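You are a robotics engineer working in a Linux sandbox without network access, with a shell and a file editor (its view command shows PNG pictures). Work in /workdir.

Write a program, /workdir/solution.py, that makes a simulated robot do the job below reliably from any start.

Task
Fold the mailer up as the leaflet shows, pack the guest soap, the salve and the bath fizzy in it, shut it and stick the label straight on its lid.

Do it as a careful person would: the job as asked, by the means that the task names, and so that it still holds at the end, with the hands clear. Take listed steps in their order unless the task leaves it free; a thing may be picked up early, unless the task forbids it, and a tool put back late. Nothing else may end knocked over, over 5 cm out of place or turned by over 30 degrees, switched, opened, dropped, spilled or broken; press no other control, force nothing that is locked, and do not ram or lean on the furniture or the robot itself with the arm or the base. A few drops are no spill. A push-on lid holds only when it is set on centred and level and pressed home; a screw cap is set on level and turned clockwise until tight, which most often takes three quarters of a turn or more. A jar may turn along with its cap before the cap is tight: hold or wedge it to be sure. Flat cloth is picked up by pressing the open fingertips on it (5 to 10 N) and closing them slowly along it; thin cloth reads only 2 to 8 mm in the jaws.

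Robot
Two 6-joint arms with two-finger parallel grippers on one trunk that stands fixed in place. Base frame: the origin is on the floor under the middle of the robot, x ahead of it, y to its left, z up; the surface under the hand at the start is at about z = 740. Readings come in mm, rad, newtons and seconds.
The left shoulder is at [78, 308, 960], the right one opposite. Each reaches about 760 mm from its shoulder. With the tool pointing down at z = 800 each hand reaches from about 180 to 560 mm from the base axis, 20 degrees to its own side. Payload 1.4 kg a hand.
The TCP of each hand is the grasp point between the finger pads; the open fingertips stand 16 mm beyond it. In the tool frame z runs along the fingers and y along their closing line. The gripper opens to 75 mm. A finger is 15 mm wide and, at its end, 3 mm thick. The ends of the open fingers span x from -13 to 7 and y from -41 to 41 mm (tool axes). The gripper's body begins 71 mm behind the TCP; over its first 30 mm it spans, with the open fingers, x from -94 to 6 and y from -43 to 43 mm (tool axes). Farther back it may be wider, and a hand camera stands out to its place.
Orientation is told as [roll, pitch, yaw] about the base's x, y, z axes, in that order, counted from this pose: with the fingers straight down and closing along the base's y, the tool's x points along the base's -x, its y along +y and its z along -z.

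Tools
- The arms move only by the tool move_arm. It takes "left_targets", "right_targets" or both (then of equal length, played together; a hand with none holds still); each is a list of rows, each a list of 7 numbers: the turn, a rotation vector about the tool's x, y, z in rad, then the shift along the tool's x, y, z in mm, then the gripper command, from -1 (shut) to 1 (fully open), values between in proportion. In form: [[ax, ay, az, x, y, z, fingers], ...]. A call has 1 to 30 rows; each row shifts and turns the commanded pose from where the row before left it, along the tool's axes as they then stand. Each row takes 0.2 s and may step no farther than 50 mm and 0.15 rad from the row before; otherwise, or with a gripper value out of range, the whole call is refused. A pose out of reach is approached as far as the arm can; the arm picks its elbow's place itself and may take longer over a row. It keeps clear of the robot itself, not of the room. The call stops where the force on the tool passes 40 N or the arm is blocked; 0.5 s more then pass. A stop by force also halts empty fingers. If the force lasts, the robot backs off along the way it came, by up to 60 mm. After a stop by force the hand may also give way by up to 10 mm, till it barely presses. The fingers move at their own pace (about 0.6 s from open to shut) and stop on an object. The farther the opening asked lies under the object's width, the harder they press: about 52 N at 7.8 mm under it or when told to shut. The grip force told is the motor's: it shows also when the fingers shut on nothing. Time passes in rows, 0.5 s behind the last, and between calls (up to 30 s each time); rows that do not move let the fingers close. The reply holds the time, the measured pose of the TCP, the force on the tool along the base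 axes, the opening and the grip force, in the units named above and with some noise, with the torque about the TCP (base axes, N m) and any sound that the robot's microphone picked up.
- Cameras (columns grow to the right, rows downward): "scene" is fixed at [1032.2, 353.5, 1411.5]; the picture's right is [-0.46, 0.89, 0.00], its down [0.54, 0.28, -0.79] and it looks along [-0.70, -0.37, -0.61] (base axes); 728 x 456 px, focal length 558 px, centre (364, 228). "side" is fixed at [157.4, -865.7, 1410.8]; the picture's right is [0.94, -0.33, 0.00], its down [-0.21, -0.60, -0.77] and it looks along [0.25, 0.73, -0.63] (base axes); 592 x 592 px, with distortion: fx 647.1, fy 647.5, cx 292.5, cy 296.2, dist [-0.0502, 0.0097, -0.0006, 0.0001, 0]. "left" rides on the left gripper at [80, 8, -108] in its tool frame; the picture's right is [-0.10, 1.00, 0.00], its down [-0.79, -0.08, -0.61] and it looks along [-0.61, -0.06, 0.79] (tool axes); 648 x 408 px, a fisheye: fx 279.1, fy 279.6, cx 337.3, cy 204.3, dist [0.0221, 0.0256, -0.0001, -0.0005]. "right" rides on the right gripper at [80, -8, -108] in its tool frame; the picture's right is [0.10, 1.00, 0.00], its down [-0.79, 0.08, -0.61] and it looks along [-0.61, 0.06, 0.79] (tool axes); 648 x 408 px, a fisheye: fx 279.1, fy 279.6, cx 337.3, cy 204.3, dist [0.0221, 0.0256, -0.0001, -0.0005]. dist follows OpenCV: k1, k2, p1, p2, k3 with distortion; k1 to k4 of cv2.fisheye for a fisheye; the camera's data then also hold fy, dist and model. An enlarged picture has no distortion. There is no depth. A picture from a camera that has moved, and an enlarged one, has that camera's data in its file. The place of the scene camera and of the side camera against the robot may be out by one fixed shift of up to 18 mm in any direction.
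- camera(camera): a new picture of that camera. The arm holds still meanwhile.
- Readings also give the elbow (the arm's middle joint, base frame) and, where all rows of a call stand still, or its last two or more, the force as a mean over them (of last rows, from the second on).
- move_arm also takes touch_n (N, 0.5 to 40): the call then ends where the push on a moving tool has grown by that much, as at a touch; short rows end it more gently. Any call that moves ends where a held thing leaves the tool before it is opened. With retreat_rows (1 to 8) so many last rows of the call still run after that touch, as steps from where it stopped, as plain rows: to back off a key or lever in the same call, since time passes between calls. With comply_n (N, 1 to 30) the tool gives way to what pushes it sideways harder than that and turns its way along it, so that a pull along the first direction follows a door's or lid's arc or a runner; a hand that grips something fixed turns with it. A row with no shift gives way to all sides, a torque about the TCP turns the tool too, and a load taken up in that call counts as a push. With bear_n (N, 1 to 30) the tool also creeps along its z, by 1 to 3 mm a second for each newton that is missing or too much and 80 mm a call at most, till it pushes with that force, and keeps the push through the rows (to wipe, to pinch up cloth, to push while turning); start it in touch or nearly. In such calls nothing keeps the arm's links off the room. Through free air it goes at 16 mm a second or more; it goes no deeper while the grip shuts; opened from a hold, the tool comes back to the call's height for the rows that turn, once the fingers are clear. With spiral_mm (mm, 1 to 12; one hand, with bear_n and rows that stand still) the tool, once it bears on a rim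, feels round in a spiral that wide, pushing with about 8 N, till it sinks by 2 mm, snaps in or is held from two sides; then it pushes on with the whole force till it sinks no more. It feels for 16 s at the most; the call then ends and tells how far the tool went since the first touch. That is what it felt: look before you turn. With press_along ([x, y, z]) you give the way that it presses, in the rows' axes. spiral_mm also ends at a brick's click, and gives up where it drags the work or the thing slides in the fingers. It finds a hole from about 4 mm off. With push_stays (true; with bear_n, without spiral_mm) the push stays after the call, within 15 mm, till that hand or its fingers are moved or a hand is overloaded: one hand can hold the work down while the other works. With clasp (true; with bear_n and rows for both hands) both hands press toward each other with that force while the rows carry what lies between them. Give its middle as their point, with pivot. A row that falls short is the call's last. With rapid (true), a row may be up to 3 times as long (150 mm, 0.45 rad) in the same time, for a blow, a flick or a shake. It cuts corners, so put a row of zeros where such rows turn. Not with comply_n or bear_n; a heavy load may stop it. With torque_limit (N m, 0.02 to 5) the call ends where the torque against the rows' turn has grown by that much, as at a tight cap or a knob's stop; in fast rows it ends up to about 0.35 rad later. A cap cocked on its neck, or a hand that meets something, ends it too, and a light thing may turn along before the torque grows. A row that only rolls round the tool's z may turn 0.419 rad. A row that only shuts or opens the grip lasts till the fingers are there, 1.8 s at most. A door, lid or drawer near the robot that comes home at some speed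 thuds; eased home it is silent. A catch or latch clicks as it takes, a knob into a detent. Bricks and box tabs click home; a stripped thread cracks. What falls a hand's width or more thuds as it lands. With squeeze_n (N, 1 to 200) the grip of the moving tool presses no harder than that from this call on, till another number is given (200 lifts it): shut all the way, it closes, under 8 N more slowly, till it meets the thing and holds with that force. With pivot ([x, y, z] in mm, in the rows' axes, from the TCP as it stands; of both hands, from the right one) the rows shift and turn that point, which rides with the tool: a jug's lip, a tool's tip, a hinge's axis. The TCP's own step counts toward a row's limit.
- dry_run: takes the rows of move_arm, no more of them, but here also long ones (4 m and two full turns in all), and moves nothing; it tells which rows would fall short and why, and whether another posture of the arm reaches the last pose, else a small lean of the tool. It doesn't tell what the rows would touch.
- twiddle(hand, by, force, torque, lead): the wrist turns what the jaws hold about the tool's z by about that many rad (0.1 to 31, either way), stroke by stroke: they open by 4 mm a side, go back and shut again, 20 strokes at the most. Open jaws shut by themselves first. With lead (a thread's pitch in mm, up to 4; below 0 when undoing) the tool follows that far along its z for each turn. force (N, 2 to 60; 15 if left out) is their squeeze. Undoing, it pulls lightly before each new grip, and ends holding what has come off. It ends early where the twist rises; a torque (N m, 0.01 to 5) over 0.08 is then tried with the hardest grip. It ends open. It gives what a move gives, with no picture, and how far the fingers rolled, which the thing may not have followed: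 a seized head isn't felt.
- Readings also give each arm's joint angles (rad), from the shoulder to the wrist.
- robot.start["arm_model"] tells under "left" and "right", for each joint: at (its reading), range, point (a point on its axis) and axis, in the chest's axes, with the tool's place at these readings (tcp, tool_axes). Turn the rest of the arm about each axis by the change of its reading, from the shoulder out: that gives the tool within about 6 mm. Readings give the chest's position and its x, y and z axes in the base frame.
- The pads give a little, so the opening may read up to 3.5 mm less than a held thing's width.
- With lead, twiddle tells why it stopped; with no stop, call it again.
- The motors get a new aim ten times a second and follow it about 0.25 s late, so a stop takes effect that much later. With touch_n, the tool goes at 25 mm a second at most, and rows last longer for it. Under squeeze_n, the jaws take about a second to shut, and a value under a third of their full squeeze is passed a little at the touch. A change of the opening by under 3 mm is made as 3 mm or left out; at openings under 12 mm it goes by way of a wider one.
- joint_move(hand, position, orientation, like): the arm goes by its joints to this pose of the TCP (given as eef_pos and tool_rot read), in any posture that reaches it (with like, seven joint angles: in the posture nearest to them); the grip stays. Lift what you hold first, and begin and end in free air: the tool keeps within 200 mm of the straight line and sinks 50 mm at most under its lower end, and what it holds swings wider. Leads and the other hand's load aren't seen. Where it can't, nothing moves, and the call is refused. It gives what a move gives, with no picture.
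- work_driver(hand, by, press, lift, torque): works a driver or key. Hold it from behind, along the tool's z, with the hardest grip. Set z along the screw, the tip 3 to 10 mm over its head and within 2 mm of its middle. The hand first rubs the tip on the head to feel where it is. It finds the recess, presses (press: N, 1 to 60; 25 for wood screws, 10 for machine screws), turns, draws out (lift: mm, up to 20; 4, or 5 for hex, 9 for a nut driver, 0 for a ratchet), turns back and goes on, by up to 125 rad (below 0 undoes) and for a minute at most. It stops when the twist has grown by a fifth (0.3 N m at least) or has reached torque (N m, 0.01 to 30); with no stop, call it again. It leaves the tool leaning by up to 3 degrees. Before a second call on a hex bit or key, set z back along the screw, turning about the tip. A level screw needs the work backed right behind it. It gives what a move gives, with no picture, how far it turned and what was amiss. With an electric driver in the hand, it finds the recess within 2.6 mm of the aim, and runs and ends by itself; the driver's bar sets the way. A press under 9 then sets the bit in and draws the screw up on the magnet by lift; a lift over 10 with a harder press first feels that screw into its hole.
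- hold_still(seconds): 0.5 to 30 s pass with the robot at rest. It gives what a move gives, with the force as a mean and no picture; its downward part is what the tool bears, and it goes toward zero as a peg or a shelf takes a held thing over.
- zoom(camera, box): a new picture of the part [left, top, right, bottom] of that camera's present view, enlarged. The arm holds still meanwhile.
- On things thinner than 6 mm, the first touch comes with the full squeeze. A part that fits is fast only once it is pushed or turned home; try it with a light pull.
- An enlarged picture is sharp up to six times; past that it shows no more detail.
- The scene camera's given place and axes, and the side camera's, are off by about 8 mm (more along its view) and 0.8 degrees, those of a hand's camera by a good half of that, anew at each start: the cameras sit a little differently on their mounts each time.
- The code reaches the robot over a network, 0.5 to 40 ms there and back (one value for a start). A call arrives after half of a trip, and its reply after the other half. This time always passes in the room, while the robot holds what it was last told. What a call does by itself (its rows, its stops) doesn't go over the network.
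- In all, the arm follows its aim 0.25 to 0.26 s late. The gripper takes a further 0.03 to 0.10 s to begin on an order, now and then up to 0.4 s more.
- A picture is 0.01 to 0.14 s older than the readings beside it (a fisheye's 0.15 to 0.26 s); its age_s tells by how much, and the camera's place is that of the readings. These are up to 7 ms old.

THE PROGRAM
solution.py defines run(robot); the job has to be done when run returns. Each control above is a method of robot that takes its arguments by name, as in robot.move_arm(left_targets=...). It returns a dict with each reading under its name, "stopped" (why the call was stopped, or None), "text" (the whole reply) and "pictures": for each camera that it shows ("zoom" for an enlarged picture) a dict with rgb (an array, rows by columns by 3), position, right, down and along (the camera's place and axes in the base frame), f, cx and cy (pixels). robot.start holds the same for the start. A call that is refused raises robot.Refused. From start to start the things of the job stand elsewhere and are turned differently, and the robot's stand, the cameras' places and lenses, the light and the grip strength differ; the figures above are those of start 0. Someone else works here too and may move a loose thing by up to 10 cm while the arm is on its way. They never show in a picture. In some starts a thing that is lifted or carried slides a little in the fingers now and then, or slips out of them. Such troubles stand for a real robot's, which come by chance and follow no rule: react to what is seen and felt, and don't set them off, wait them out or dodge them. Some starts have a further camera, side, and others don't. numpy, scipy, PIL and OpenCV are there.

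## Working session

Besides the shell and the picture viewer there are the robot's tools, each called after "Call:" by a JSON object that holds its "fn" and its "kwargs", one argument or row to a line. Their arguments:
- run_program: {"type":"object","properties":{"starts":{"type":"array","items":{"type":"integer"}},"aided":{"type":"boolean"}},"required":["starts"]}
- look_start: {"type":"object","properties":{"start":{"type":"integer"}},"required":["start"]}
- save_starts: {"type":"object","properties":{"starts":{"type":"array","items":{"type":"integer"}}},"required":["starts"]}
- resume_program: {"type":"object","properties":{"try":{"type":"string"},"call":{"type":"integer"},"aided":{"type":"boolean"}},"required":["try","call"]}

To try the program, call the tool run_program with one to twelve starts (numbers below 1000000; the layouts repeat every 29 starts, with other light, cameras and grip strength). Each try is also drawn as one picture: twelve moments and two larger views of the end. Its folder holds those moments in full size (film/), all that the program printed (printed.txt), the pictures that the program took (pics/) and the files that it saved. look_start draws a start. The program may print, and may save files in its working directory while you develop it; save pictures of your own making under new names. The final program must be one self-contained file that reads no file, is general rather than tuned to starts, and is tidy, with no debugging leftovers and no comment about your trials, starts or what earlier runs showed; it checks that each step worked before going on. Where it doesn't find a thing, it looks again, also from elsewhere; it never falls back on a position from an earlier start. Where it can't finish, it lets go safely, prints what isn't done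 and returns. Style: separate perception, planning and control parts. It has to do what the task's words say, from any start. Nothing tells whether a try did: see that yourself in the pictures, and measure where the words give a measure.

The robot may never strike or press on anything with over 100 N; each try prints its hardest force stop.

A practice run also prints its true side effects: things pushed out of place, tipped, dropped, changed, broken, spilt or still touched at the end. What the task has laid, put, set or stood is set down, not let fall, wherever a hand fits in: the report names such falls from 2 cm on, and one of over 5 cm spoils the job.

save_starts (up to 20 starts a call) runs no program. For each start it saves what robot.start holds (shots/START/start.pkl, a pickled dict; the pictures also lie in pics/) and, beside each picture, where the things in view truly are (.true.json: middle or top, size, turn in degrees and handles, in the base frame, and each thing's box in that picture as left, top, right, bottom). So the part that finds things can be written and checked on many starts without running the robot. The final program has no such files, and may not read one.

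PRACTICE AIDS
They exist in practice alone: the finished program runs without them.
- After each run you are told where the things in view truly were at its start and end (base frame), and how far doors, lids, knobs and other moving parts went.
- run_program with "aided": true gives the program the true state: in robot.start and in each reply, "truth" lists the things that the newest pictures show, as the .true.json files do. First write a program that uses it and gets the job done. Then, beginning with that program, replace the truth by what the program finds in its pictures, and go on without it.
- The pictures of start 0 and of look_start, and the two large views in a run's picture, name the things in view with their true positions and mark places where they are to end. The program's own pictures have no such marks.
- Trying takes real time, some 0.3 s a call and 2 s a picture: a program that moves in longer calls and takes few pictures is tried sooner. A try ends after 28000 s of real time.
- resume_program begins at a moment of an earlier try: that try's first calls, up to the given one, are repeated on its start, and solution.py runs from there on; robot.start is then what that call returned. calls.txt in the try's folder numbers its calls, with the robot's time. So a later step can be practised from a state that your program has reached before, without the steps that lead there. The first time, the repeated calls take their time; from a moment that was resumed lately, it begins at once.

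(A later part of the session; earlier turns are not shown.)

```bash
cd /workdir && cp -r src tmp/src_ctx12
cp exp/dev.py tmp/dev_old.py
cat > src/55_worker.py <<'E'
def attempts(trouble, count=3):
    """The tries for a step; it has failed unless the loop over them is left early."""
    yield from range(count)
    raise Failure(trouble)


def require(condition, trouble):
    if not condition:
        raise Failure(trouble)


class Worker:
    """Plays strokes on the mailer, and keeps track of where it lies and how far it is folded."""

    def __init__(self, robot):
        self.rig = Rig(robot)
        self.room = Room()
        self.box = on_table(0, 0, 0)
        self.angles = {}
        self.last = {}

    def look(self, camera):
        self.rig.wait()
        return self.rig.look(camera)

    def mailer_views(self):
        self.rig.wait()
        points = apply(self.box, 1.25 * mailer_points(self.angles))
        return {camera: self.rig.look(camera, None if camera in HANDS else points) for camera in self.rig.lenses}

    def observe(self, *creases):
        raise NotImplementedError

    def rebase(self, box):
        """The box is found to be here; what the hands were last told stays the same in the room."""
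        change = inverse(box) @ self.box
        for hand, step in self.last.items():
            self.last[hand] = for_hand(hand, placed(change, for_hand(hand, [step])))[0]
        self.box = box

    def obstacles(self, hand):
        other = OTHER[hand]
        return np.vstack([other_arm_balls(other, self.rig.tip(other), self.rig.gap(other)),
                          mailer_balls(self.box, self.angles)])

    def travel(self, goals, opening=0.0, speed=230, **options):
        routes = {hand: self.room.route(hand, self.rig.aim(hand), goal, max(opening, self.rig.gap(hand)),
                                        self.obstacles(hand)) for hand, goal in goals.items()}
        self.rig.move({hand: [(tip, opening) for tip in route] for hand, route in routes.items()}, speed, **options)

    def rest(self, *hands):
        self.travel({hand: rest_pose(hand) for hand in hands or HANDS})

    def path(self, hand, stroke):
        return [(pushing(hand, self.box @ step.pose, self.box[:3, :3] @ step.force), step.opening)
                for step in for_hand(hand, stroke)]

    def here(self, hand):
        """The waypoint at which a hand is aimed now."""
        step = Waypoint((0, 0, 0), 0, opening=self.rig.opening[hand])
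        return for_hand(hand, [step.but(pose=inverse(self.box) @ self.rig.aim(hand))])[0]

    def go_both(self, strokes, speed=50, **options):
        self.last.update({hand: stroke[-1] for hand, stroke in strokes.items()})
        return self.rig.move({hand: self.path(hand, stroke) for hand, stroke in strokes.items()}, speed, **options)

    def go(self, hand, stroke, speed=50, **options):
        return self.go_both({hand: stroke}, speed, **options)

    def approach(self, hand, step):
        self.travel({hand: self.path(hand, [step])[0][0]}, step.opening, squeeze_n=200)

    def do(self, hand, stroke, speed=50, **options):
        """Travel to a stroke's start, look at the mailer from there, and play the stroke."""
        self.approach(hand, stroke[0])
        self.observe(hand)
        return self.go(hand, stroke, speed, **options)

    def withdraw(self, hand, *shifts):
        self.go(hand, [self.last[hand].but(shift, force=np.zeros(3)) for shift in shifts], 120)

    def let_go(self, hand, opening=45, back=90):
        apart = self.here(hand).but((0, 0, 4), opening=opening)
        self.go(hand, [apart] * 3 + [apart.but(back=back)], 100)

    def holds(self, hand, thickness=CARD, tolerance=2.0):
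        self.rig.wait()
        return abs(self.rig.gap(hand) - thickness) < tolerance

    @contextlib.contextmanager
    def pinned(self, hand, spots, stroke, *folds, against=(0, 0)):
        """This hand holds the mailer down, out of the way of the other's stroke and of these folds."""
        other = OTHER[hand]
        obstacles = np.vstack([mailer_balls(self.box, self.angles | fold) for fold in ({}, *folds)]
                              + [other_arm_balls(other, self.box @ step.pose, step.opening)
                                 for step in for_hand(other, stroke)])
        pin = plan_pin(self.room, hand, self.box, spots, obstacles[obstacles[:, 2] > TABLE_Z + 5], against)
        self.approach(hand, pin[0])
        self.go(hand, pin, 80)
        yield
        self.withdraw(hand, (0, 0, 6), (0, 0, 70))

    def better_place(self, *stages):
        """Where the mailer has more room for the first of these stages; None if it does well where it is."""
        present = room_for(self.room, stages[0], self.box).min()
        if present < 20:
            goal = plan_place(self.room, self.box, *stages)
            if room_for(self.room, stages[0], goal).min() > present + 3:
                return goal
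        return None

    def carry(self, hand, goal, lift=5):
        """The hand that holds the mailer takes it to this place, if one is given."""
        if goal is not None:
            held = self.last[hand]
            lifted = held.but((0, 0, lift), force=np.zeros(3))
            self.go(hand, [lifted])
            self.box = goal
            self.go(hand, [lifted, held])


E
cat > src/60_job.py <<'E'
# ======================================================================================
# The job
# ======================================================================================

class Job(Worker):
    """The steps of the job."""

    def __init__(self, robot):
        super().__init__(robot)
        self.goods = {}
        self.label = self.leaflet = None

    def survey(self):
        """Find the flat blank, and calibrate the arms and the cameras on it."""
        rig = self.rig
        self.rest()
        for _ in attempts("the flat mailer can't be measured"):
            before = {camera: self.look(camera) for camera in rig.lenses}
            self.box, shots = find_blank(before.values()), []
            for hand in HANDS:
                for goal in survey_poses(hand, self.box):
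                    self.travel({hand: goal})
                    shots.append((hand, self.look(hand), rig.read(hand)))
                self.rest(hand)
            sightings = [(hand, read, locate_camera(view, self.box)) for hand, view, read in shots]
            sightings = [sighting for sighting in sightings if sighting[2] is not None]
            if len(sightings) > 0.7 * len(shots) and same_blank(before["scene"], self.look("scene")):
                break
        rays = {hand: fingertip_ray([view for name, view, _ in shots if name == hand], rig.models[hand].mount)
                for hand in HANDS}
        self.box, self.error = calibrate(rig.models, sightings, rays, self.box)
        for camera in rig.fixed:
            view = rig.look(camera, apply(self.box, 1.2 * mailer_points({})))
            seen = locate_camera(view, self.box)
            if seen is not None:
                rig.fixed[camera] = self.box @ seen @ inverse(view.pose)
        for hand, view, read in shots:
            view.pose = rig.models[hand].camera_on(rig.models[hand].true_pose(read))
        self.leaflet = find_leaflet([view for _, view, _ in shots], self.box)
        self.room.table_edge = apply(self.box, mailer_points({}))[:, 0].min() - 10

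    def search(self, hand, find, names):
        """The frames of these things, as a hand's camera sees them from above."""
        spots = [(x, -SIDE[hand] * y, TABLE_Z) for y in (300, 150) for x in (450, 300, 600)]
        found = find([self.look(camera) for camera in (hand, *self.rig.fixed)])
        for spot in spots:
            for point in [np.mean([frame[:3, 3] for frame in found.values()], 0)] * bool(found) + [np.array(spot)]:
                self.travel({hand: viewing_pose(self.room, hand, point, self.obstacles(hand))})
                found = find([self.look(hand)])
                if all(name in found for name in names):
                    return found
        raise Failure("can't find the " + " and the ".join(name for name in names if name not in found))

    def explore(self):
        self.goods = self.search("left", find_goods, GOODS)
        self.label = self.search("right", find_label, ["label"])["label"]
        self.room.furnish(self.label, self.goods, self.leaflet)

    def place_blank(self):
        """Drag the flat blank to where the arms can work on it."""
        goal = plan_place(self.room, self.box, "flat", "walls")
        wanted = min(22, room_for(self.room, "flat", goal).min())
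        self.observe()
        for attempt in attempts("the flat mailer can't be brought within reach", 9):
            turn = abs(place_of(inverse(goal) @ self.box)[2])
            if room_for(self.room, "flat", self.box).min() > wanted - 1.5 * attempt and turn < 5 + attempt:
                break
            strokes = plan_drag(self.room, self.box, step_towards(self.room, self.box, goal))
            self.travel({hand: self.path(hand, stroke)[0][0] for hand, stroke in strokes.items()})
            for part, speed in ((slice(1, 2), 100), (slice(2, -2), 30), (slice(-2, None), 120)):
                self.go_both({hand: stroke[part] for hand, stroke in strokes.items()}, speed)
            self.observe()
        self.rest()

    def bend_flap_up(self):
        for _ in attempts("the lid's flap doesn't come up"):
            with self.pinned("left", [(x, 172) for x in (30, 50, 70)], lift_flap(), against=(-1, 0)):
                self.do("right", lift_flap())
                self.withdraw("right", (0, 0, 50))
            self.angles["right flap"] = 15
            self.observe("right", "right flap")
            if self.angles["right flap"] > 8:
                break

    def raise_walls(self):
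        """The back wall is bent up by the lid's flap; leant back, it lifts the front wall into the other hand."""
        goal = self.better_place("walls", "ears")
        flat, bent, slack, leant = plan_heave(self.room, "right", self.box, self.box if goal is None else goal)
        heave = swing_lid(flat, bent)
        with self.pinned("left", [(10, -20)], heave, {"back": bent[0]}):
            self.do("right", scoop_flap() + [holding_flap(*flat, 14), heave[0]])
            require(self.holds("right"), "the lid's flap was missed")
            self.go("right", heave)
            self.rig.wait(SETTING_TIME)
            self.go("right", swing_lid(bent, slack, effort=0), 80)
        self.angles |= {"back": slack[0], "right flap": slack[1]}
        self.rest("left")
        self.carry("right", goal, 0)
        catch = catch_front_wall()
        self.approach("left", catch[0])
        self.go("right", [holding_flap(*leant).but((0, 0, 10))])
        self.go("left", catch[1:3])
        self.go_both({"left": catch[3:] + [anchor_front_wall(62)], "right": [holding_flap(*slack).but((0, 6, 0))]})
        require(self.holds("left", 5, 4), "the front wall was missed")

    def set_walls(self):
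        """Each hand in turn bends its wall past square, while the other one holds the mailer down."""
        start, bent, slack = plan_second_heave(self.room, "right", self.box)
        self.go("right", [self.last["right"].but(opening=14), holding_flap(*start, 14)] + 2 * [holding_flap(*start)])
        self.go("right", swing_lid(start, bent))
        self.rig.wait(SETTING_TIME)
        self.go("right", swing_lid(bent, slack, effort=0) + leave_flap(slack), 80)
        self.go("left", [anchor_front_wall(104)])
        self.rig.wait(SETTING_TIME)
        self.go("left", [anchor_front_wall(62)])
        self.leave_front_wall()
        self.angles |= {"back": 58, "front": 56, "right flap": 6}
        self.observe("left", "front", "back")
        require(min(self.angles["front"], self.angles["back"]) > 42, "the front and back walls don't stay up")

    def take_front_wall(self):
        wall = self.angles["front"]
        around = holding_front(max(wall, 68), opening=36)
        around = around.but(holding_front(wall).pose[:3, 3] - around.pose[:3, 3])
        self.do("left", [around.but((0, -4, 0), back=45), around.but((0, -4, 0)), around.but(opening=0.0)])
        require(self.holds("left"), "the front wall was missed")
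        self.go("left", [holding_front(100).but((0, 0, 5))])
        self.carry("left", self.better_place("ears", "right side", "left side"), 0)
        self.go("left", [holding_front(90).but(force=2 * DOWN)])
        self.angles["front"] = 88

    def leave_front_wall(self):
        held = self.last["left"].but(force=np.zeros(3))
        self.go("left", [held] + [held.but((0, -4, 0), back, opening=44) for back in (0, 40)], 80)

    def fold_ears(self, hand, degrees):
        for wall in ("front", "back"):
            self.approach(hand, fold_ear(wall, self.angles[wall], degrees)[0][0])
            self.observe(hand, wall)
            push, leave = fold_ear(wall, self.angles[wall], degrees)
            self.go(hand, push)
            self.rig.wait(SETTING_TIME)
            self.go(hand, leave, 80)
            self.angles[f"{hand} {wall} ear"] = sprung_back(degrees)

    def fold_right_ears(self):
        self.take_front_wall()
        self.fold_ears("right", OVERFOLD)
        self.observe("right", "back", "right front ear", "right back ear")
        stroke = stand_back_wall(self.angles["back"])
        self.approach("right", stroke[0])
        self.go("right", stroke[:2])
        self.go("right", stroke[2:], 30)
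        self.leave_front_wall()
        self.angles["back"] = 87

    def fold_left_ears(self):
        self.fold_ears("left", 115)
        self.do("left", take_ears())
        require(self.holds("left"), "the left ears were missed")
        self.withdraw("right", (0, 0, 5), (30, 0, 50))
        self.angles |= {"left front ear": 90, "left back ear": 90}

    def raise_side(self, hand):
        """The holding hand tips the box, so that this hand can take the wing's end and bend the wing up."""
        holder, scoop = OTHER[hand], scoop_wing()
        self.approach(hand, scoop[0])
        self.observe(hand, "front", "back")
        require(min(self.angles["front"], self.angles["back"]) > 78, "the front and back walls aren't upright")
        level = self.here(holder)
        self.go(holder, placed(turn_about((98, 0, 0), (0, 1, 0), 9), [level]))
        self.go(hand, scoop[1:3])
        self.go_both({hand: scoop[3:], holder: [level]})
        require(self.holds(hand), f"the {hand} wing was missed")
        self.go(hand, raise_wing())
        self.rig.wait(SETTING_TIME)
        self.go(hand, leave_wing(), 80)
        self.angles |= {f"{hand} outer": 53, f"{hand} top": 6, f"{hand} inner": 8}

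    def roll_side(self, hand):
        self.do(hand, roll_wing())
        for step in squeeze_wing():
            self.go(hand, [step], 20)
        require(self.holds(hand, DOUBLE_WALL, 3), f"the {hand} inner wall doesn't roll in")
        self.angles |= {f"{hand} {part}": 90 for part in ("outer", "top", "inner", "front ear", "back ear")}

    def seat_side(self, hand):
        for newtons in (0, 8, 16, 24):
            self.go(hand, [holding_side(newtons)], 20, squeeze_n=12)

    def latch_side(self, hand):
        self.let_go(hand)
        self.do(hand, pressing_side(0)[:2])
        self.go(hand, pressing_side(26)[2:], 20)
        self.rig.wait(1)
        self.withdraw(hand, (0, 0, 5), (0, 0, 40))
        self.rest(hand)

    def fold_right_side(self):
        self.carry("left", self.better_place("right side", "left side"))
        self.raise_side("right")
        self.roll_side("right")
        self.go("right", [self.last["right"].but(opening=3)])
        self.let_go("left")

    def fold_left_side(self):
        self.carry("right", self.better_place("left side", "packing"))
        self.raise_side("left")
        self.roll_side("left")
        for hand in HANDS:
            self.seat_side(hand)
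            self.latch_side(hand)

    def move_box(self, *stages):
        goal = self.better_place(*stages)
        if goal is not None:
            self.do("right", take_side())
            require(self.holds("right", DOUBLE_WALL, 3), "the box's side was missed")
            self.carry("right", goal)
            self.let_go("right", 30)
            self.rest("right")
            self.observe()

    def pick(self, name, pitches):
        """Take a good from where it lies; returns the pitch with which to set it down, or None."""
        rig, obstacles = self.rig, self.obstacles("left")
        tip, pitch = plan_pick(self.room, "left", name, self.goods, pitches, obstacles)
        self.travel({"left": pose((0, 0, 55)) @ tip}, 70)
        seen = fit_thing([self.look("left")], name, self.goods[name])
        if seen is None or separation(seen, self.goods[name])[0] > 15:
            return None
        tip = seen @ inverse(self.goods[name]) @ tip
        rig.move({"left": [(pose((0, 0, up)) @ tip, 70) for up in (35, 0)]}, 60)
        rig.move({"left": [(tip, 0.0)]}, squeeze_n=10)
        rig.move({"left": [(pose((0, 0, up)) @ tip, 0.0) for up in (0, 0, 85)]}, 80)
        return pitch if self.holds("left", 47, 5) else None

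    def set_down(self, x, pitch):
        low = setting_down(x, pitch)
        self.travel({"left": self.path("left", [low.but((0, 0, 80))])[0][0]}, speed=120)
        self.observe("left")
        self.go("left", [low.but((0, 0, up)) for up in (70, 0)])
        placed_well = self.holds("left", 47, 5)
        self.go("left", [low.but((0, 0, up), opening=58) for up in (0, 0, 0, 85)], 70)
        return placed_well

    def pack_good(self, name, x, pitches):
        for _ in attempts(f"the {name} isn't packed", 4):
            pitch = self.pick(name, pitches)
            if pitch is not None and self.set_down(x, pitch):
                break
            self.goods = self.search("left", find_goods, self.goods)
        del self.goods[name], self.room.blocks[name]

    def pack(self):
        self.move_box("packing", "lid")
        for name, (x, pitches) in zip(GOODS, BERTHS):
            self.pack_good(name, x, pitches)
        self.rest("left")

    def fold_flap(self, hand):
        self.do(OTHER[hand], clamp_tuck())
        require(self.holds(OTHER[hand]), "the tuck was missed")
        push, leave = fold_ear("lid", 89, 160)
        self.do(hand, push)
        self.rig.wait(SETTING_TIME)
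        self.go(hand, leave, 80)
        self.angles[f"{hand} flap"] = 95
        self.observe(hand, f"{hand} flap")
        require(self.angles[f"{hand} flap"] > 87, f"the {hand} flap doesn't stay folded")

    def fold_flaps(self):
        self.move_box("lid")
        self.fold_flap("right")
        self.go("left", [clamp_tuck()[index] for index in (1, 1, 0)], 100)
        self.rest("left")
        self.fold_flap("left")

    def fold_tuck(self):
        around = steadying_lid(30)
        self.do("left", [around.but(back=55), around, steadying_lid()])
        require(self.holds("left"), "the left flap was missed")
        self.go("right", [self.last["right"].but(opening=14, force=np.zeros(3)), holding_tuck(0, 0, 35, opening=14)]
                + 2 * [holding_tuck(0, 0, 35)])
        self.go("right", [holding_tuck(0, tuck, 35) for tuck in np.linspace(0, 80, 5)])
        self.rig.wait(3)
        slack = holding_tuck(0, 44, 35)
        self.go("right", [slack, slack.but(opening=36), slack.but(back=55, opening=36)])
        self.angles["tuck"] = 44
        self.approach("right", roll_tuck()[0])
        self.go("right", roll_tuck())
        apart = steadying_lid(20)
        self.go("left", [apart, apart, apart.but(back=55)], 120)
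        self.rest("left")

    def shut_lid(self):
        self.go("right", lower_lid())
        self.rig.wait(3)
        self.withdraw("right", (0, 0, 10), (0, 0, 90))
        self.angles |= {"lid": 90, "tuck": 90}
        self.rest("right")
        self.observe(None, "lid")
        require(self.angles["lid"] > 86, "the lid doesn't stay shut")

    def stick_label(self):
        for _ in attempts("the lid is out of reach for the label", 5):
            space, take, lay = plan_label(self.room, self.label, self.box)
            turned = {hand: plan_label(self.room, self.label, moved(self.box, 0, 10, 15 * SIDE[hand]))[0] for hand in HANDS}
            hand = max(turned, key=turned.get)
            if space > min(16, turned[hand] - 2):
                break
            self.do(hand, nudge())
            self.rest(hand)
            self.observe()
        self.label = self.search("right", find_label, ["label"])["label"]
        stroke = placed(inverse(self.box) @ self.label, take_label(take))
        self.approach("right", stroke[0])
        self.go("right", stroke)
        stroke = placed(LABEL_SPOT, lay_label(lay))
        self.approach("right", stroke[0].but((0, 0, 30)))
        self.go("right", stroke[:2])
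        self.go("right", stroke[2:], 30)
        self.approach("left", dab(30)[0].but((0, 0, 30)))
        self.go("left", dab(30)[:2])
        apart = stroke[-1].but(opening=12)
        self.go("right", [apart, apart, apart.but((0, -40, 0))], 20)
        self.withdraw("right", (0, -5, 40))
        self.rest("right")
        self.go("left", dab(30)[2:] + dab(13) + dab(-9) + dab(-31))
        self.withdraw("left", (0, 0, 40))
        self.rest("left")


STEPS = {
    "fold the mailer up": (Job.survey, Job.explore, Job.place_blank, Job.bend_flap_up, Job.raise_walls, Job.set_walls,
                           Job.fold_right_ears, Job.fold_left_ears, Job.fold_right_side, Job.fold_left_side),
    "pack the goods": (Job.pack,),
    "shut the lid": (Job.fold_flaps, Job.fold_tuck, Job.shut_lid),
    "stick the label on": (Job.stick_label,),
}


def run(robot):
    job, undone = Job(robot), list(STEPS)
    try:
        for part, steps in STEPS.items():
            for step in steps:
                step(job)
            undone.remove(part)
        print("Done.")
    except (Failure, robot.Refused) as trouble:
        print(f"Stopped because {trouble}. Not done: {', '.join(undone)}.")
        for hand in HANDS:
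            job.let_go(hand)
E
cat > tmp/ed.py <<'E'
from rep import *
rep('src/30_view.py','''    return find_shape(views, ("teal", "wood"), OUTLINE.distance, yaws=range(-180, 180, 3))
''','''    return find_shape(views, ("teal", "wood"), OUTLINE.distance, yaws=range(-180, 180, 3))[0]


def same_blank(first, second):
    """Whether the blank lies at the same place in two pictures of a fixed camera."""
    before, after = (view.evidence("teal", "wood") for view in (first, second))
    return (before * after < 0).sum() < 0.02 * (before > 0).sum()
''')
rep('src/32_things.py','''    return fit_thing(views, "label", guess @ pose((0, 0, LABEL_HEIGHT)))
''','''    frame = fit_thing(views, "label", guess @ pose((0, 0, LABEL_HEIGHT)))
    return {} if frame is None else {"label": frame}
''','''    best = max((climb(merit, (0, 0, turn), (8, 8, 8)) for turn in turns), key=merit)''',
'''    steps = (8, 8, 8 * (name in ("guest soap", "label")))
    best = max((climb(merit, (0, 0, turn), steps) for turn in turns), key=merit)''')
rep('src/40_plan.py','(-0.45, 0, 0.89)','(-0.3, 0, 0.95)')
rep('src/42_room.py','+ [goal], shortfall','+ [goal]')
rep('src/45_folds.py','''def pushing_panel(''','''def placed(frame, stroke):
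    return [step.but(pose=frame @ step.pose) for step in stroke]


def pushing_panel(''','def plan_drag(room, box, goal, spots):','def plan_drag(room, box, goal):',
'on the earliest of these spots that leaves them room','as near the blank\'s middle as leaves them room',
'enumerate(spots):\n            best','enumerate((72, y, CARD) for y in (20, 85, 170)):\n            best',
'''def pressing_side(''','''def take_side():
    around = holding_side().but(opening=30)
    return [around.but(back=80), around, holding_side()]


def pressing_side(''')
rep('src/46_goods.py','''key=lambda choice: choice[0])''','''key=lambda choice: choice[0])[1:]''','How good the best hold on a good is, its fingertip pose, and','The fingertip pose of the best hold on a good, and',
'FINGER_OUTLINE = ','BERTHS = ((0, (33, 33)), (54, (0, 20)), (-53, (15, 28)))   # x in the box, and the pitches that fit there\nFINGER_OUTLINE = ')
cut('src/47_pack.py','def pressing_label',None,'''def dab(y):
    """The left hand's fingertips press the label down at one spot."""
    touch = Waypoint(apply(LABEL_SPOT, (0, y, 1)) * (-1, 1, 1), -60, (28, 0))
    return [touch.but((0, 0, 10)), touch.but(force=10 * DOWN), touch.but(force=10 * DOWN), touch.but((0, 0, 10))]


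def nudge():
    """A push on the end of the front wall turns the shut box a little."""
    touch = Waypoint((85, -62, 30), 0, (10, -20))
    return [touch.but(shift) for shift in ((0, -20, 60), (0, -15, 0), (0, 25, 0), (0, -10, 0), (0, -20, 60))]


''')
cut('src/50_control.py','    def jump(','    def play(','')
rep('src/50_control.py','''        self.command = {hand''','''        self.gains = {name: white_balance(view) for name, view in self.lenses.items()}
        self.clicks = 0
        self.command = {hand''','''        return reply["stopped"]''','''        self.clicks += sum(line.count("click") for line in reply["text"].splitlines() if line.startswith("heard"))
        return reply["stopped"]''','''        return view
''','''        view.rgb = (view.rgb * self.gains[camera]).astype(np.float32)
        return view
''')
E
python tmp/ed.py
cat > exp/dev.py <<'E'


import pickle, base64, zlib, io, sys, time, traceback
np.set_printoptions(suppress=True, linewidth=170, precision=1)
SHORT={'front wall':'front','back wall':'back','lid':'lid'}
def tname(n):
    n=n.replace('mailer ','')
    return SHORT.get(n,n.replace('wall top','top').replace(' wall','').replace('lid wing','flap').replace('lid ','').replace('tuck flap','tuck'))
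def abbr(n): return ''.join(w[0] for w in n.split()) if ' ' in n else n
def say(*a):
    with open('log.txt','a') as f: f.write(" ".join(str(x) for x in a).replace("np.float64","")+'\n')
def fmt(v,d=0): return ','.join(f'{x:.{d}f}' for x in v)
class Counter:
    def __init__(s,robot,n=0): s._r=robot; s.n=n; s.start=robot.start; s.Refused=robot.Refused; s.truth=robot.start.get('truth',[])
    def __getattr__(s,k):
        f=getattr(s._r,k)
        def g(**kw):
            r=f(**kw); s.n+=1
            if 'truth' in r: s.truth=r['truth']
            extra=[l for l in r['text'].split('\n') if not l.startswith(('left_','right_','clock','chest','left joints','right joints','taken','stops so far','hardest press')) and 'times;' not in l]
            if extra and k in('move_arm','hold_still'): say('   !![%d]'%s.n,' | '.join(extra)[:200])
            return r
        return g
def tangles(job): return {tname(t['name']):t['now'] for t in job.rig.robot.truth if 'now' in t}
def tbox(job):
    for t in job.rig.robot.truth:
        if t['name']=='mailer': return np.array([*t['centre'],t['yaw'],t['tilt']])
def where():
    f=sys._getframe(2); out=[]
    while f and len(out)<2:
        if f.f_code.co_name in Job.__dict__ or f.f_code.co_name in('carry','pinned','let_go'): out.append(f.f_code.co_name)
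        f=f.f_back
    return out[0] if out else ''
def status(job,tag,hands=HANDS):
    r=job.rig; b=tbox(job); G=job.__dict__.get('gauge'); A=tangles(job); old=job.__dict__.setdefault('told',{})
    ch={k:v for k,v in A.items() if abs(v-old.get(k,0))>1.5}; old.update(ch)
    say(f'#{r.robot.n} t{r.readings["clock"]:.0f} {tag}',*[f"{h[0].upper()}({fmt(apply(inverse(job.box),r.tip(h)[:3,3]))}) F({fmt(r.force(h)@job.box[:3,:3])}) g{r.gap(h)}" for h in hands],'|',' '.join(f'{abbr(k)}={v:.0f}' for k,v in ch.items()),
        '' if b is None or G is None else f'| off {fmt(place_of(inverse(job.box)@G@on_table(b[0],b[1],b[3])))} z{b[2]-741:.0f} tilt{b[4]:.0f}')
NP=[0]
def peek(job,tag,at=(0,20,60),rad=190,cams=None):
    ims=[]
    for c in cams or job.rig.fixed:
        v=_look(job.rig,c,None if c in HANDS else apply(job.box,np.array(at)+rad*np.r_[np.eye(3),-np.eye(3)]*[1,1,.6]))
        ims.append(cv2.resize(v.rgb,(int(v.size[0]*400/v.size[1]),400),interpolation=cv2.INTER_AREA))
    NP[0]+=1; cv2.imwrite(f'p{NP[0]:02d}_{tag}.png',np.clip(np.hstack(ims)[:,:,::-1],0,255).astype(np.uint8))
class Pk(pickle.Pickler):
    def persistent_id(s,o): return o.__name__ if isinstance(o,type) and globals().get(o.__name__) is o else None
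class Up(pickle.Unpickler):
    def persistent_load(s,n): return globals()[n]
def checkpoint(job,name):
    job.rig.wait(); r=job.rig; rb=r.robot; r.robot=None
    for v in r.lenses.values(): v.rgb=None; v.__dict__.pop('colours',None)
    f=io.BytesIO(); Pk(f).dump(job); r.robot=rb
    pickle.dump(dict(n=rb.n,blob=f.getvalue(),name=name),open(f'ck_{name}.pkl','wb')); say('=====',name,'call',rb.n)
JOB=[None]
def begin(robot):
    if not STATE: job,name=Job(Counter(robot)),'survey'
    else:
        st=pickle.loads(zlib.decompress(base64.b64decode(STATE))); name=st['name']
        job=Up(io.BytesIO(st['blob'])).load(); job.rig.robot=Counter(robot,st['n'])
    JOB[0]=job; job.next=name; return job
def est(job,h):
    rig=job.rig; q=joint_angles(h,rig.read(h)); t,P,D=arm_chain(q); tau=(joint_angles(h,rig.command[h])-q)*JOINT_STIFFNESS
    W=1/(np.radians([.2,.25,.2,.35,.25,.4])*JOINT_STIFFNESS)
    return ((np.linalg.lstsq(np.cross(D,t[:3,3]-P)/1000*W[:,None],tau*W,rcond=None)[0]*(1,SIDE[h],1))@job.box[:3,:3]).round()
_look=Rig.look; OBS=[0,None]
def look(rig,c,points=None):
    v=_look(rig,c,points); job=JOB[0]; d=dict(v.__dict__); d['rgb']=None
    d.update(cam=c,tag=where(),obs=OBS[1],n=rig.robot.n,gain=rig.gains[c],truth=rig.robot.truth,tips={h:(rig.tip(h),rig.gap(h)) for h in HANDS},box=job.box,angles=dict(job.angles),gauge=job.__dict__.get('gauge'))
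    d['rgb']=cv2.imencode('.jpg',np.clip(np.round(v.rgb/rig.gains[c]),0,255).astype(np.uint8),[cv2.IMWRITE_JPEG_QUALITY,96,cv2.IMWRITE_JPEG_SAMPLING_FACTOR,cv2.IMWRITE_JPEG_SAMPLING_FACTOR_444])[1]
    with open('views.pkl','ab') as f: pickle.dump(d,f)
    v.truth=rig.robot.truth; return v
Rig.look=look
_go=Worker.go_both
def go_both(job,strokes,speed=50,**o):
    r=_go(job,strokes,speed,**o); status(job,where(),list(strokes)); return r
Worker.go_both=go_both
_wait=Rig.wait
def wait(rig,seconds=0.5):
    _wait(rig,seconds)
    if seconds>2: status(JOB[0],'held')
Rig.wait=wait
_play=Rig.play
def play(rig,aims,**o):
    r=_play(rig,aims,**o)
    if r and 'passed its limit' in r and ABORT: status(JOB[0],'HIT'); raise Failure('force stop')
    return r
Rig.play=play
ABORT=True; TRUE=True
def true_state(job,views):
    T={t['name']:t for v in views for t in v.truth}; m=T.get('mailer')
    if m is None: return None,{}
    P={tname(n):t for n,t in T.items() if 'now' in t}; A={n:t['now'] for n,t in P.items()}; B=on_table(*m['centre'][:2],m['yaw'])
    for w in('front','back'):
        ears=[n for n in P if n.endswith(w+' ear') or w=='back' and 'flap' in n]
        if w not in P and ears:
            def err(a):
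                fr=panel_frames(job.angles|A|{w:a}); return sum(np.linalg.norm(apply(B@fr[n],[*(PANELS[n].outline.min(0)+PANELS[n].outline.max(0))/2,1.5])-P[n]['centre'])**2 for n in ears)
            A[w]=float(min(np.arange(0,140),key=err))
    return job.gauge@B,A
_observe=Worker.observe; _views=Worker.mailer_views; SEEN=[None]
def mailer_views(job,*a): SEEN[0]=_views(job,*a); return SEEN[0]
Worker.mailer_views=mailer_views
def observe(job,hand=None,*names):
    OBS[1]=(job.rig.robot.n,hand,names); was=job.box; t=time.process_time()
    if TRUE: job.mailer_views()
    else: _observe(job,hand,*names)
    OBS[1]=None; B,A=true_state(job,SEEN[0].values())
    if TRUE: job.rebase(B); job.angles.update({k:v for k,v in A.items() if k in names})
    say(f'#{job.rig.robot.n}   observe',where(),hand,fmt(place_of(job.box)),'moved',fmt(place_of(inverse(was)@job.box)),' '.join(f'{abbr(n)}={job.angles.get(n,0):.0f}'+(f'({A[n]:.0f})' if n in A and not TRUE else '') for n in names),
        '' if TRUE or B is None else 'err '+fmt(place_of(inverse(B)@job.box),1),f'{time.process_time()-t:.1f}s')
Worker.observe=observe
def spy(name,show):
    f=globals()[name]
    def g(*a,**k):
        t=time.process_time(); r=f(*a,**k); say('   ',name,show(r,*a),f'{time.process_time()-t:.1f}s'); return r
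    globals()[name]=g
spy('plan_place',lambda r,room,box,stage,*l:f'{stage} {fmt(place_of(box))} ({room_for(room,stage,box).min():.0f}) -> {fmt(place_of(r))} ({room_for(room,stage,r).min():.0f})')
spy('plan_heave',lambda r,*a:[fmt(x) for x in r]); spy('plan_second_heave',lambda r,*a:r); spy('plan_label',lambda r,*a:r); spy('calibrate',lambda r,m,s,*a:(len(s),fmt(place_of(r[0])),round(r[1],2)))
spy('find_goods',lambda r,*a:{k:fmt(place_of(v)) for k,v in r.items()}); spy('find_label',lambda r,*a:{k:fmt(place_of(v)) for k,v in r.items()}); spy('find_leaflet',lambda r,*a:fmt(place_of(r)))
def steps(job,until=None):
    names=[s.__name__ for p in STEPS.values() for s in p]
    try:
        for n in names[names.index(job.next):]:
            if n!=job.next: checkpoint(job,n)
            if n==until: break
            getattr(job,n)()
            if n=='survey' and tbox(job) is not None: b=tbox(job); job.gauge=job.box@inverse(on_table(b[0],b[1],b[3]))
        else: checkpoint(job,'end')
        say('FINISHED')
    except Failure as e: say('FAILED',n,e); status(job,'at'); peek(job,'fail',cams=list(job.rig.lenses))
    except Exception: say('FAILED',n,traceback.format_exc())
E
cat > exp/all.py <<'E'
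def run(robot): steps(begin(robot))
E
python build.py exp/all.py && python -c "
import solution" && df -h /workdir | tail -1 && du -sh runs && ls runs/076_start17 && du -sh runs/074_start0/*
```

```text
/dev/vda        252G  2.5G   79G   4% /
894M	runs
calls.txt
film
film.png
log.txt
pics
printed.txt
rec.pkl
solution.py
4.0K	runs/074_start0/calls.txt
20K	runs/074_start0/ck_survey.pkl
3.2M	runs/074_start0/film
1.5M	runs/074_start0/film.png
4.0K	runs/074_start0/log.txt
13M	runs/074_start0/pics
0	runs/074_start0/printed.txt
16K	runs/074_start0/rec.pkl
76K	runs/074_start0/solution.py
11M	runs/074_start0/views.pkl
```

Call:
{"fn": "run_program", "kwargs": {
  "starts": [3,0,7],
  "aided": true
}}

```text
start 3: the program ran to its end; ended at 199 s after 165 calls; force stops 0; side effects: wj mailer right dust is still touched; picture: runs/077_start3/film.png
truly, at the start (base frame, mm): mailer middle [417.0, -44.0, 741.0], turned -102.0 degrees; guest soap middle [525.0, 282.0, 757.0], turned 115.0 degrees; mailer inside top [420.0, -45.0, 743.0], turned -102.0 degrees; salve middle [602.0, 278.0, 756.0], turned 107.0 degrees; bath fizzy middle [620.0, 357.0, 756.0], turned -68.0 degrees; label middle [502.0, -438.0, 815.0], turned -72.0 degrees; body wash bottle middle [249.0, 667.0, 1155.0], turned 3.0 degrees; body wash bottle middle [368.0, 668.0, 1155.0], turned -3.0 degrees; body lotion bottle middle [249.0, 666.0, 842.0], turned 0.0 degrees; body wash bottle middle [309.0, 713.0, 1155.0], turned -1.0 degrees; body lotion bottle middle [132.0, 661.0, 842.0], turned 1.0 degrees; body lotion bottle middle [367.0, 664.0, 842.0], turned 1.0 degrees; body lotion bottle middle [310.0, 706.0, 842.0], turned 7.0 degrees; body wash bottle middle [426.0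, 713.0, 1155.0], turned 7.0 degrees; body wash bottle middle [485.0, 672.0, 1155.0], turned 0.0 degrees; body lotion bottle middle [74.0, 706.0, 842.0], turned 5.0 degrees
truly, at the end (base frame, mm): mailer middle [354.0, -31.0, 741.0], turned -96.0 degrees; guest soap middle [525.0, 282.0, 757.0], turned 115.0 degrees; mailer inside top [358.0, -31.0, 743.0], turned -96.0 degrees; salve middle [602.0, 278.0, 756.0], turned 107.0 degrees; bath fizzy middle [620.0, 357.0, 756.0], turned -68.0 degrees; label middle [502.0, -438.0, 815.0], turned -72.0 degrees; mailer right lid wing middle [466.0, -149.0, 834.0], turned to 25.2 degrees (shut 90.0, open 0.0); mailer left front ear middle [284.0, 98.0, 742.0], turned to 0.0 degrees (shut 90.0, open 0.0); mailer front wall middle [270.0, -21.0, 742.0], turned to 0.1 degrees (shut 90.0, open 0.0); mailer right back ear middle [417.0, -158.0, 762.0], turned to 0.1 degrees (shut 90.0, open 0.0); mailer left outer wall middle [368.0, 96.0, 742.0], turned to 0.7 degrees (shut 90.0, open 0.0); mailer lid middle [484.0, -44.0, 827.0], turned to 4.8 degrees (shut 90.0, open 0.0); mailer left wall top middle [371.0, 128.0, 742.0], turned to -0.0 degrees (shut 90.0, open 0.0); mailer tuck flap middle [533.0, -50.0, 890.0], turned to 0.3 degrees (shut 90.0, open 0.0); mailer left inner wall middle [375.0, 160.0, 743.0], turned to -0.0 degrees (shut 90.0, open 0.0); mailer right outer wall middle [341.0, -157.0, 742.0], turned to 0.0 degrees (shut 90.0, open 0.0)
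truly, parts that move: mailer right inner wall turns from 90 (shut) to 0 (open) degrees: 0 at the start, 0 to 0 on the way, -0 at the end; mailer right wall top turns from 90 (shut) to 0 (open) degrees: 0 at the start, 0 to 0 on the way, -0 at the end; mailer right front ear turns from 90 (shut) to 0 (open) degrees: -0 at the start, -0 to -0 on the way, 0 at the end; mailer right outer wall turns from 90 (shut) to 0 (open) degrees: -0 at the start, -0 to 0.1 on the way, 0 at the end; mailer right back ear turns from 90 (shut) to 0 (open) degrees: 0 at the start, 0 to 0.1 on the way, 0.1 at the end; mailer left front ear turns from 90 (shut) to 0 (open) degrees: -0 at the start, -0 to -0 on the way, 0 at the end; mailer left inner wall turns from 90 (shut) to 0 (open) degrees: 0 at the start, 0 to 0 on the way, -0 at the end; mailer left wall top turns from 90 (shut) to 0 (open) degrees: 0 at the start, 0 to 0 on the way, -0 at the end

start 0: the program ran to its end; ended at 173 s after 152 calls; force stops 0; side effects: wj mailer is still touched; wj mailer right dust is still touched; picture: runs/077_start0/film.png
truly, at the start (base frame, mm): mailer middle [312.0, -195.0, 741.0], turned -70.0 degrees; guest soap middle [507.0, 251.0, 757.0], turned 5.0 degrees; mailer inside top [316.0, -193.0, 743.0], turned -70.0 degrees; salve middle [477.0, 180.0, 756.0], turned -3.0 degrees; bath fizzy middle [545.0, 135.0, 756.0], turned -178.0 degrees; label middle [348.0, -520.0, 815.0], turned -123.0 degrees; mailer back wall middle [393.0, -166.0, 741.0], turned to -0.0 degrees (shut 90.0, open 0.0); body lotion bottle middle [267.0, 564.0, 842.0], turned 1.0 degrees; body wash bottle middle [385.0, 572.0, 1155.0], turned 0.0 degrees; mailer front wall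 middle [232.0, -223.0, 741.0], turned to 0.0 degrees (shut 90.0, open 0.0); mailer right outer wall middle [355.0, -315.0, 741.0], turned to -0.0 degrees (shut 90.0, open 0.0); body lotion bottle middle [384.0, 561.0, 842.0], turned -2.0 degrees; body wash bottle middle [326.0, 613.0, 1155.0], turned 7.0 degrees; mailer right back ear middle [432.0, -279.0, 741.0], turned to 0.0 degrees (shut 90.0, open 0.0); mailer left outer wall middle [269.0, -75.0, 741.0], turned to -0.0 degrees (shut 90.0, open 0.0); mailer left back ear middle [351.0, -54.0, 741.0], turned to 0.0 degrees (shut 90.0, open 0.0)
truly, at the end (base frame, mm): mailer middle [337.0, -114.0, 742.0], turned -86.0 degrees; guest soap middle [507.0, 251.0, 757.0], turned 5.0 degrees; mailer inside top [341.0, -114.0, 743.0], turned -86.0 degrees; salve middle [477.0, 180.0, 756.0], turned -3.0 degrees; bath fizzy middle [545.0, 135.0, 756.0], turned -178.0 degrees; label middle [348.0, -520.0, 815.0], turned -123.0 degrees; mailer right lid wing middle [513.0, -207.0, 755.0], turned to 38.1 degrees (shut 90.0, open 0.0); mailer front wall middle [252.0, -120.0, 742.0], turned to 0.1 degrees (shut 90.0, open 0.0); mailer right back ear middle [428.0, -228.0, 742.0], turned to 0.1 degrees (shut 90.0, open 0.0); mailer back wall middle [422.0, -109.0, 741.0], turned to -0.0 degrees (shut 90.0, open 0.0); mailer left outer wall middle [329.0, 13.0, 742.0], turned to 0.0 degrees (shut 90.0, open 0.0); mailer lid middle [506.0, -103.0, 741.0], turned to 0.0 degrees (shut 90.0, open 0.0); mailer left front ear middle [245.0, 0.0, 742.0], turned to 0.0 degrees (shut 90.0, open 0.0); mailer tuck flap middle [586.0, -98.0, 742.0], turned to 0.6 degrees (shut 90.0, open 0.0); mailer left wall top middle [327.0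, 45.0, 742.0], turned to -0.0 degrees (shut 90.0, open 0.0); mailer right outer wall middle [345.0, -241.0, 742.0], turned to 0.1 degrees (shut 90.0, open 0.0)
truly, parts that move: mailer back wall turns from 90 (shut) to 0 (open) degrees: -0 at the start, -0 to -0 on the way, -0 at the end; mailer front wall turns from 90 (shut) to 0 (open) degrees: 0 at the start, 0 to 0.1 on the way, 0.1 at the end; mailer right outer wall turns from 90 (shut) to 0 (open) degrees: -0 at the start, -0 to 0.1 on the way, 0.1 at the end; mailer right back ear turns from 90 (shut) to 0 (open) degrees: 0 at the start, 0 to 0.1 on the way, 0.1 at the end; mailer left outer wall turns from 90 (shut) to 0 (open) degrees: -0 at the start, -0 to -0 on the way, 0 at the end; mailer left back ear turns from 90 (shut) to 0 (open) degrees: 0 at the start, 0 to 0 on the way, 0 at the end; mailer right front ear turns from 90 (shut) to 0 (open) degrees: -0 at the start, -0 to -0 on the way, 0 at the end; mailer right wall top turns from 90 (shut) to 0 (open) degrees: 0 at the start, 0 to 0 on the way, 0 at the end

start 7: the program ran to its end; ended at 211 s after 170 calls; force stops 0; side effects: wj mailer right dust is still touched; picture: runs/077_start7/film.png
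truly, at the start (base frame, mm): mailer middle [421.0, -43.0, 741.0], turned -95.0 degrees; guest soap middle [693.0, 312.0, 757.0], turned -30.0 degrees; mailer inside top [425.0, -43.0, 743.0], turned -95.0 degrees; salve middle [627.0, 271.0, 756.0], turned -38.0 degrees; bath fizzy middle [657.0, 195.0, 756.0], turned 147.0 degrees; label middle [602.0, -473.0, 815.0], turned -65.0 degrees; body wash bottle middle [299.0, 617.0, 1155.0], turned 3.0 degrees; mailer right front ear middle [328.0, -155.0, 741.0], turned to -0.0 degrees (shut 90.0, open 0.0); mailer front wall middle [336.0, -36.0, 741.0], turned to 0.0 degrees (shut 90.0, open 0.0); body wash bottle middle [241.0, 663.0, 1155.0], turned 1.0 degrees; mailer right outer wall middle [411.0, -170.0, 741.0], turned to -0.0 degrees (shut 90.0, open 0.0); mailer right wall top middle [408.0, -202.0, 741.0], turned to 0.0 degrees (shut 90.0, open 0.0); body wash bottle middle [418.0, 618.0, 1155.0], turned -3.0 degrees; body wash bottle middle [359.0, 663.0, 1155.0], turned -1.0 degrees; body lotion bottle middle [299.0, 616.0, 842.0], turned 0.0 degrees; mailer right inner wall middle [406.0, -234.0, 741.0], turned to 0.0 degrees (shut 90.0, open 0.0)
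truly, at the end (base frame, mm): mailer middle [390.0, -34.0, 746.0], turned -97.0 degrees; guest soap middle [693.0, 312.0, 757.0], turned -30.0 degrees; mailer inside top [394.0, -34.0, 748.0], turned -97.0 degrees; salve middle [627.0, 271.0, 756.0], turned -38.0 degrees; bath fizzy middle [657.0, 195.0, 756.0], turned 147.0 degrees; label middle [602.0, -473.0, 815.0], turned -65.0 degrees; mailer right lid wing middle [504.0, -151.0, 841.0], turned to 23.2 degrees (shut 90.0, open 0.0); mailer front wall middle [305.0, -24.0, 745.0], turned to 1.0 degrees (shut 90.0, open 0.0); mailer left front ear middle [320.0, 95.0, 742.0], turned to 1.9 degrees (shut 90.0, open 0.0); mailer right back ear middle [451.0, -161.0, 772.0], turned to 0.0 degrees (shut 90.0, open 0.0); mailer lid middle [522.0, -46.0, 831.0], turned to 1.1 degrees (shut 90.0, open 0.0); mailer left outer wall middle [405.0, 93.0, 743.0], turned to 2.0 degrees (shut 90.0, open 0.0); mailer right outer wall middle [375.0, -160.0, 751.0], turned to 0.4 degrees (shut 90.0, open 0.0); mailer back wall middle [466.0, -42.0, 769.0], turned to 45.9 degrees (shut 90.0, open 0.0); mailer right wall top middle [372.0, -193.0, 752.0], turned to -0.0 degrees (shut 90.0, open 0.0); mailer left wall top middle [409.0, 125.0, 743.0], turned to 0.4 degrees (shut 90.0, open 0.0)
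truly, parts that move: mailer right front ear turns from 90 (shut) to 0 (open) degrees: -0 at the start, -0 to -0 on the way, 0 at the end; mailer front wall turns from 90 (shut) to 0 (open) degrees: 0 at the start, 0 to 5.7 on the way, 1 at the end; mailer right outer wall turns from 90 (shut) to 0 (open) degrees: -0 at the start, -0 to 0.9 on the way, 0.4 at the end; mailer right wall top turns from 90 (shut) to 0 (open) degrees: 0 at the start, 0 to 0 on the way, -0 at the end; mailer right inner wall turns from 90 (shut) to 0 (open) degrees: 0 at the start, 0 to 0 on the way, -0 at the end; mailer left inner wall turns from 90 (shut) to 0 (open) degrees: 0 at the start, 0 to 0 on the way, -0 at the end; mailer left front ear turns from 90 (shut) to 0 (open) degrees: -0 at the start, -0 to 1.9 on the way, 1.9 at the end; mailer left wall top turns from 90 (shut) to 0 (open) degrees: 0 at the start, 0 to 0.5 on the way, 0.4 at the end
```

```bash
cd /workdir && cat > s.sh <<'E'
#!/bin/bash
# s.sh [n lines] [run]: summary of the newest run's starts
cd /workdir; R=${2:-$(ls runs | tail -1 | cut -d_ -f1)}; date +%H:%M
for D in runs/${R}_*; do echo "--- $D"; grep -a '!!' $D/log.txt | grep -av 'heard: click\|left the tool' | cut -c1-170 | head -5; tail -${1:-4} $D/log.txt | cut -c1-200; done
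E
chmod +x s.sh; ./s.sh 8
```

```text
13:52
--- runs/077_start0
===== raise_walls call 138
    plan_place walls 341,-115,-90 (13) -> 357,-97,-91 (27) 1.2s
    plan_heave ['0,55,6', '86,40,6', '49,25,6', '24,51,6'] 1.1s
#140 t162 pinned L(-14,-23,-0) F(0,-0,16) g0.0 |  | off 0,0,0 z0 tilt0
#146   observe raise_walls right 341,-115,-90 moved 0,0,0   0.1s
#147 t172 raise_walls R(93,171,14) F(9,3,19) g7.1 | rf=38 | off -5,2,4 z1 tilt0
FAILED raise_walls the lid's flap was missed
#148 t173 at L(-16,-22,-0) F(-1,-0,15) g0.0 R(93,171,14) F(9,4,19) g7.1 |  | off -5,2,4 z1 tilt0
--- runs/077_start3
   !![159] left hand out of reach, approached as far as the arm can: row 7 (row 7: the arm would meet the robot's body; short by 9.0 mm and 0.0 rad)
#154 t180 raise_walls R(104,124,106) F(2,-5,5) g2.2 | rf=26 back=52 | off -3,4,3 z0 tilt0
#155 t181 pinned L(-11,-19,71) F(0,-1,-3) g0.0 | lid=3 | off -6,0,2 z1 tilt0
#158 t194 raise_walls R(101,154,81) F(1,3,-0) g2.2 | rf=38 lid=0 back=42 | off -7,0,0 z17 tilt14
   !![159] left hand out of reach, approached as far as the arm can: row 7 (row 7: the arm would meet the robot's body; short by 9.0 mm and 0.0 rad)
#159 t195 raise_walls L(-67,-103,45) F(-1,0,2) g50.4 |  | off -7,0,0 z17 tilt14
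#160 t198 raise_walls L(-70,-81,33) F(3,2,-2) g0.0 R(104,124,102) F(0,4,-0) g2.2 | rf=25 lid=5 | off -9,-4,1 z1 tilt0
FAILED raise_walls the front wall was missed
#161 t198 at L(-70,-81,33) F(3,2,-2) g0.0 R(104,124,102) F(0,4,-1) g2.2 |  | off -9,-4,1 z0 tilt0
--- runs/077_start7
#158 t190 held L(-12,-27,2) F(1,-2,15) g0.0 R(107,58,114) F(-0,3,0) g2.2 |  | off -3,-2,1 z6 tilt6
#159 t192 raise_walls R(106,124,89) F(-2,-7,-0) g2.0 | front=2 back=45 | off -4,-0,2 z3 tilt2
#160 t194 pinned L(-10,-21,71) F(-1,-1,-3) g0.0 |  | off -4,5,1 z4 tilt3
#163 t205 raise_walls R(101,160,74) F(1,-8,1) g2.0 | rf=38 back=37 | off -7,18,-1 z21 tilt13
#164 t208 raise_walls L(-66,-80,23) F(-4,-3,2) g43.7 | lo=2 back=35 | off -7,18,-1 z19 tilt11
#165 t210 raise_walls L(-68,-81,36) F(3,2,-1) g0.0 R(105,134,94) F(0,5,-2) g2.0 | rf=23 lfe=2 back=46 | off -8,17,-2 z5 tilt2
FAILED raise_walls the front wall was missed
#166 t211 at L(-68,-81,36) F(2,2,-0) g0.0 R(105,134,94) F(0,4,-2) g2.0 |  | off -8,17,-2 z5 tilt2
```

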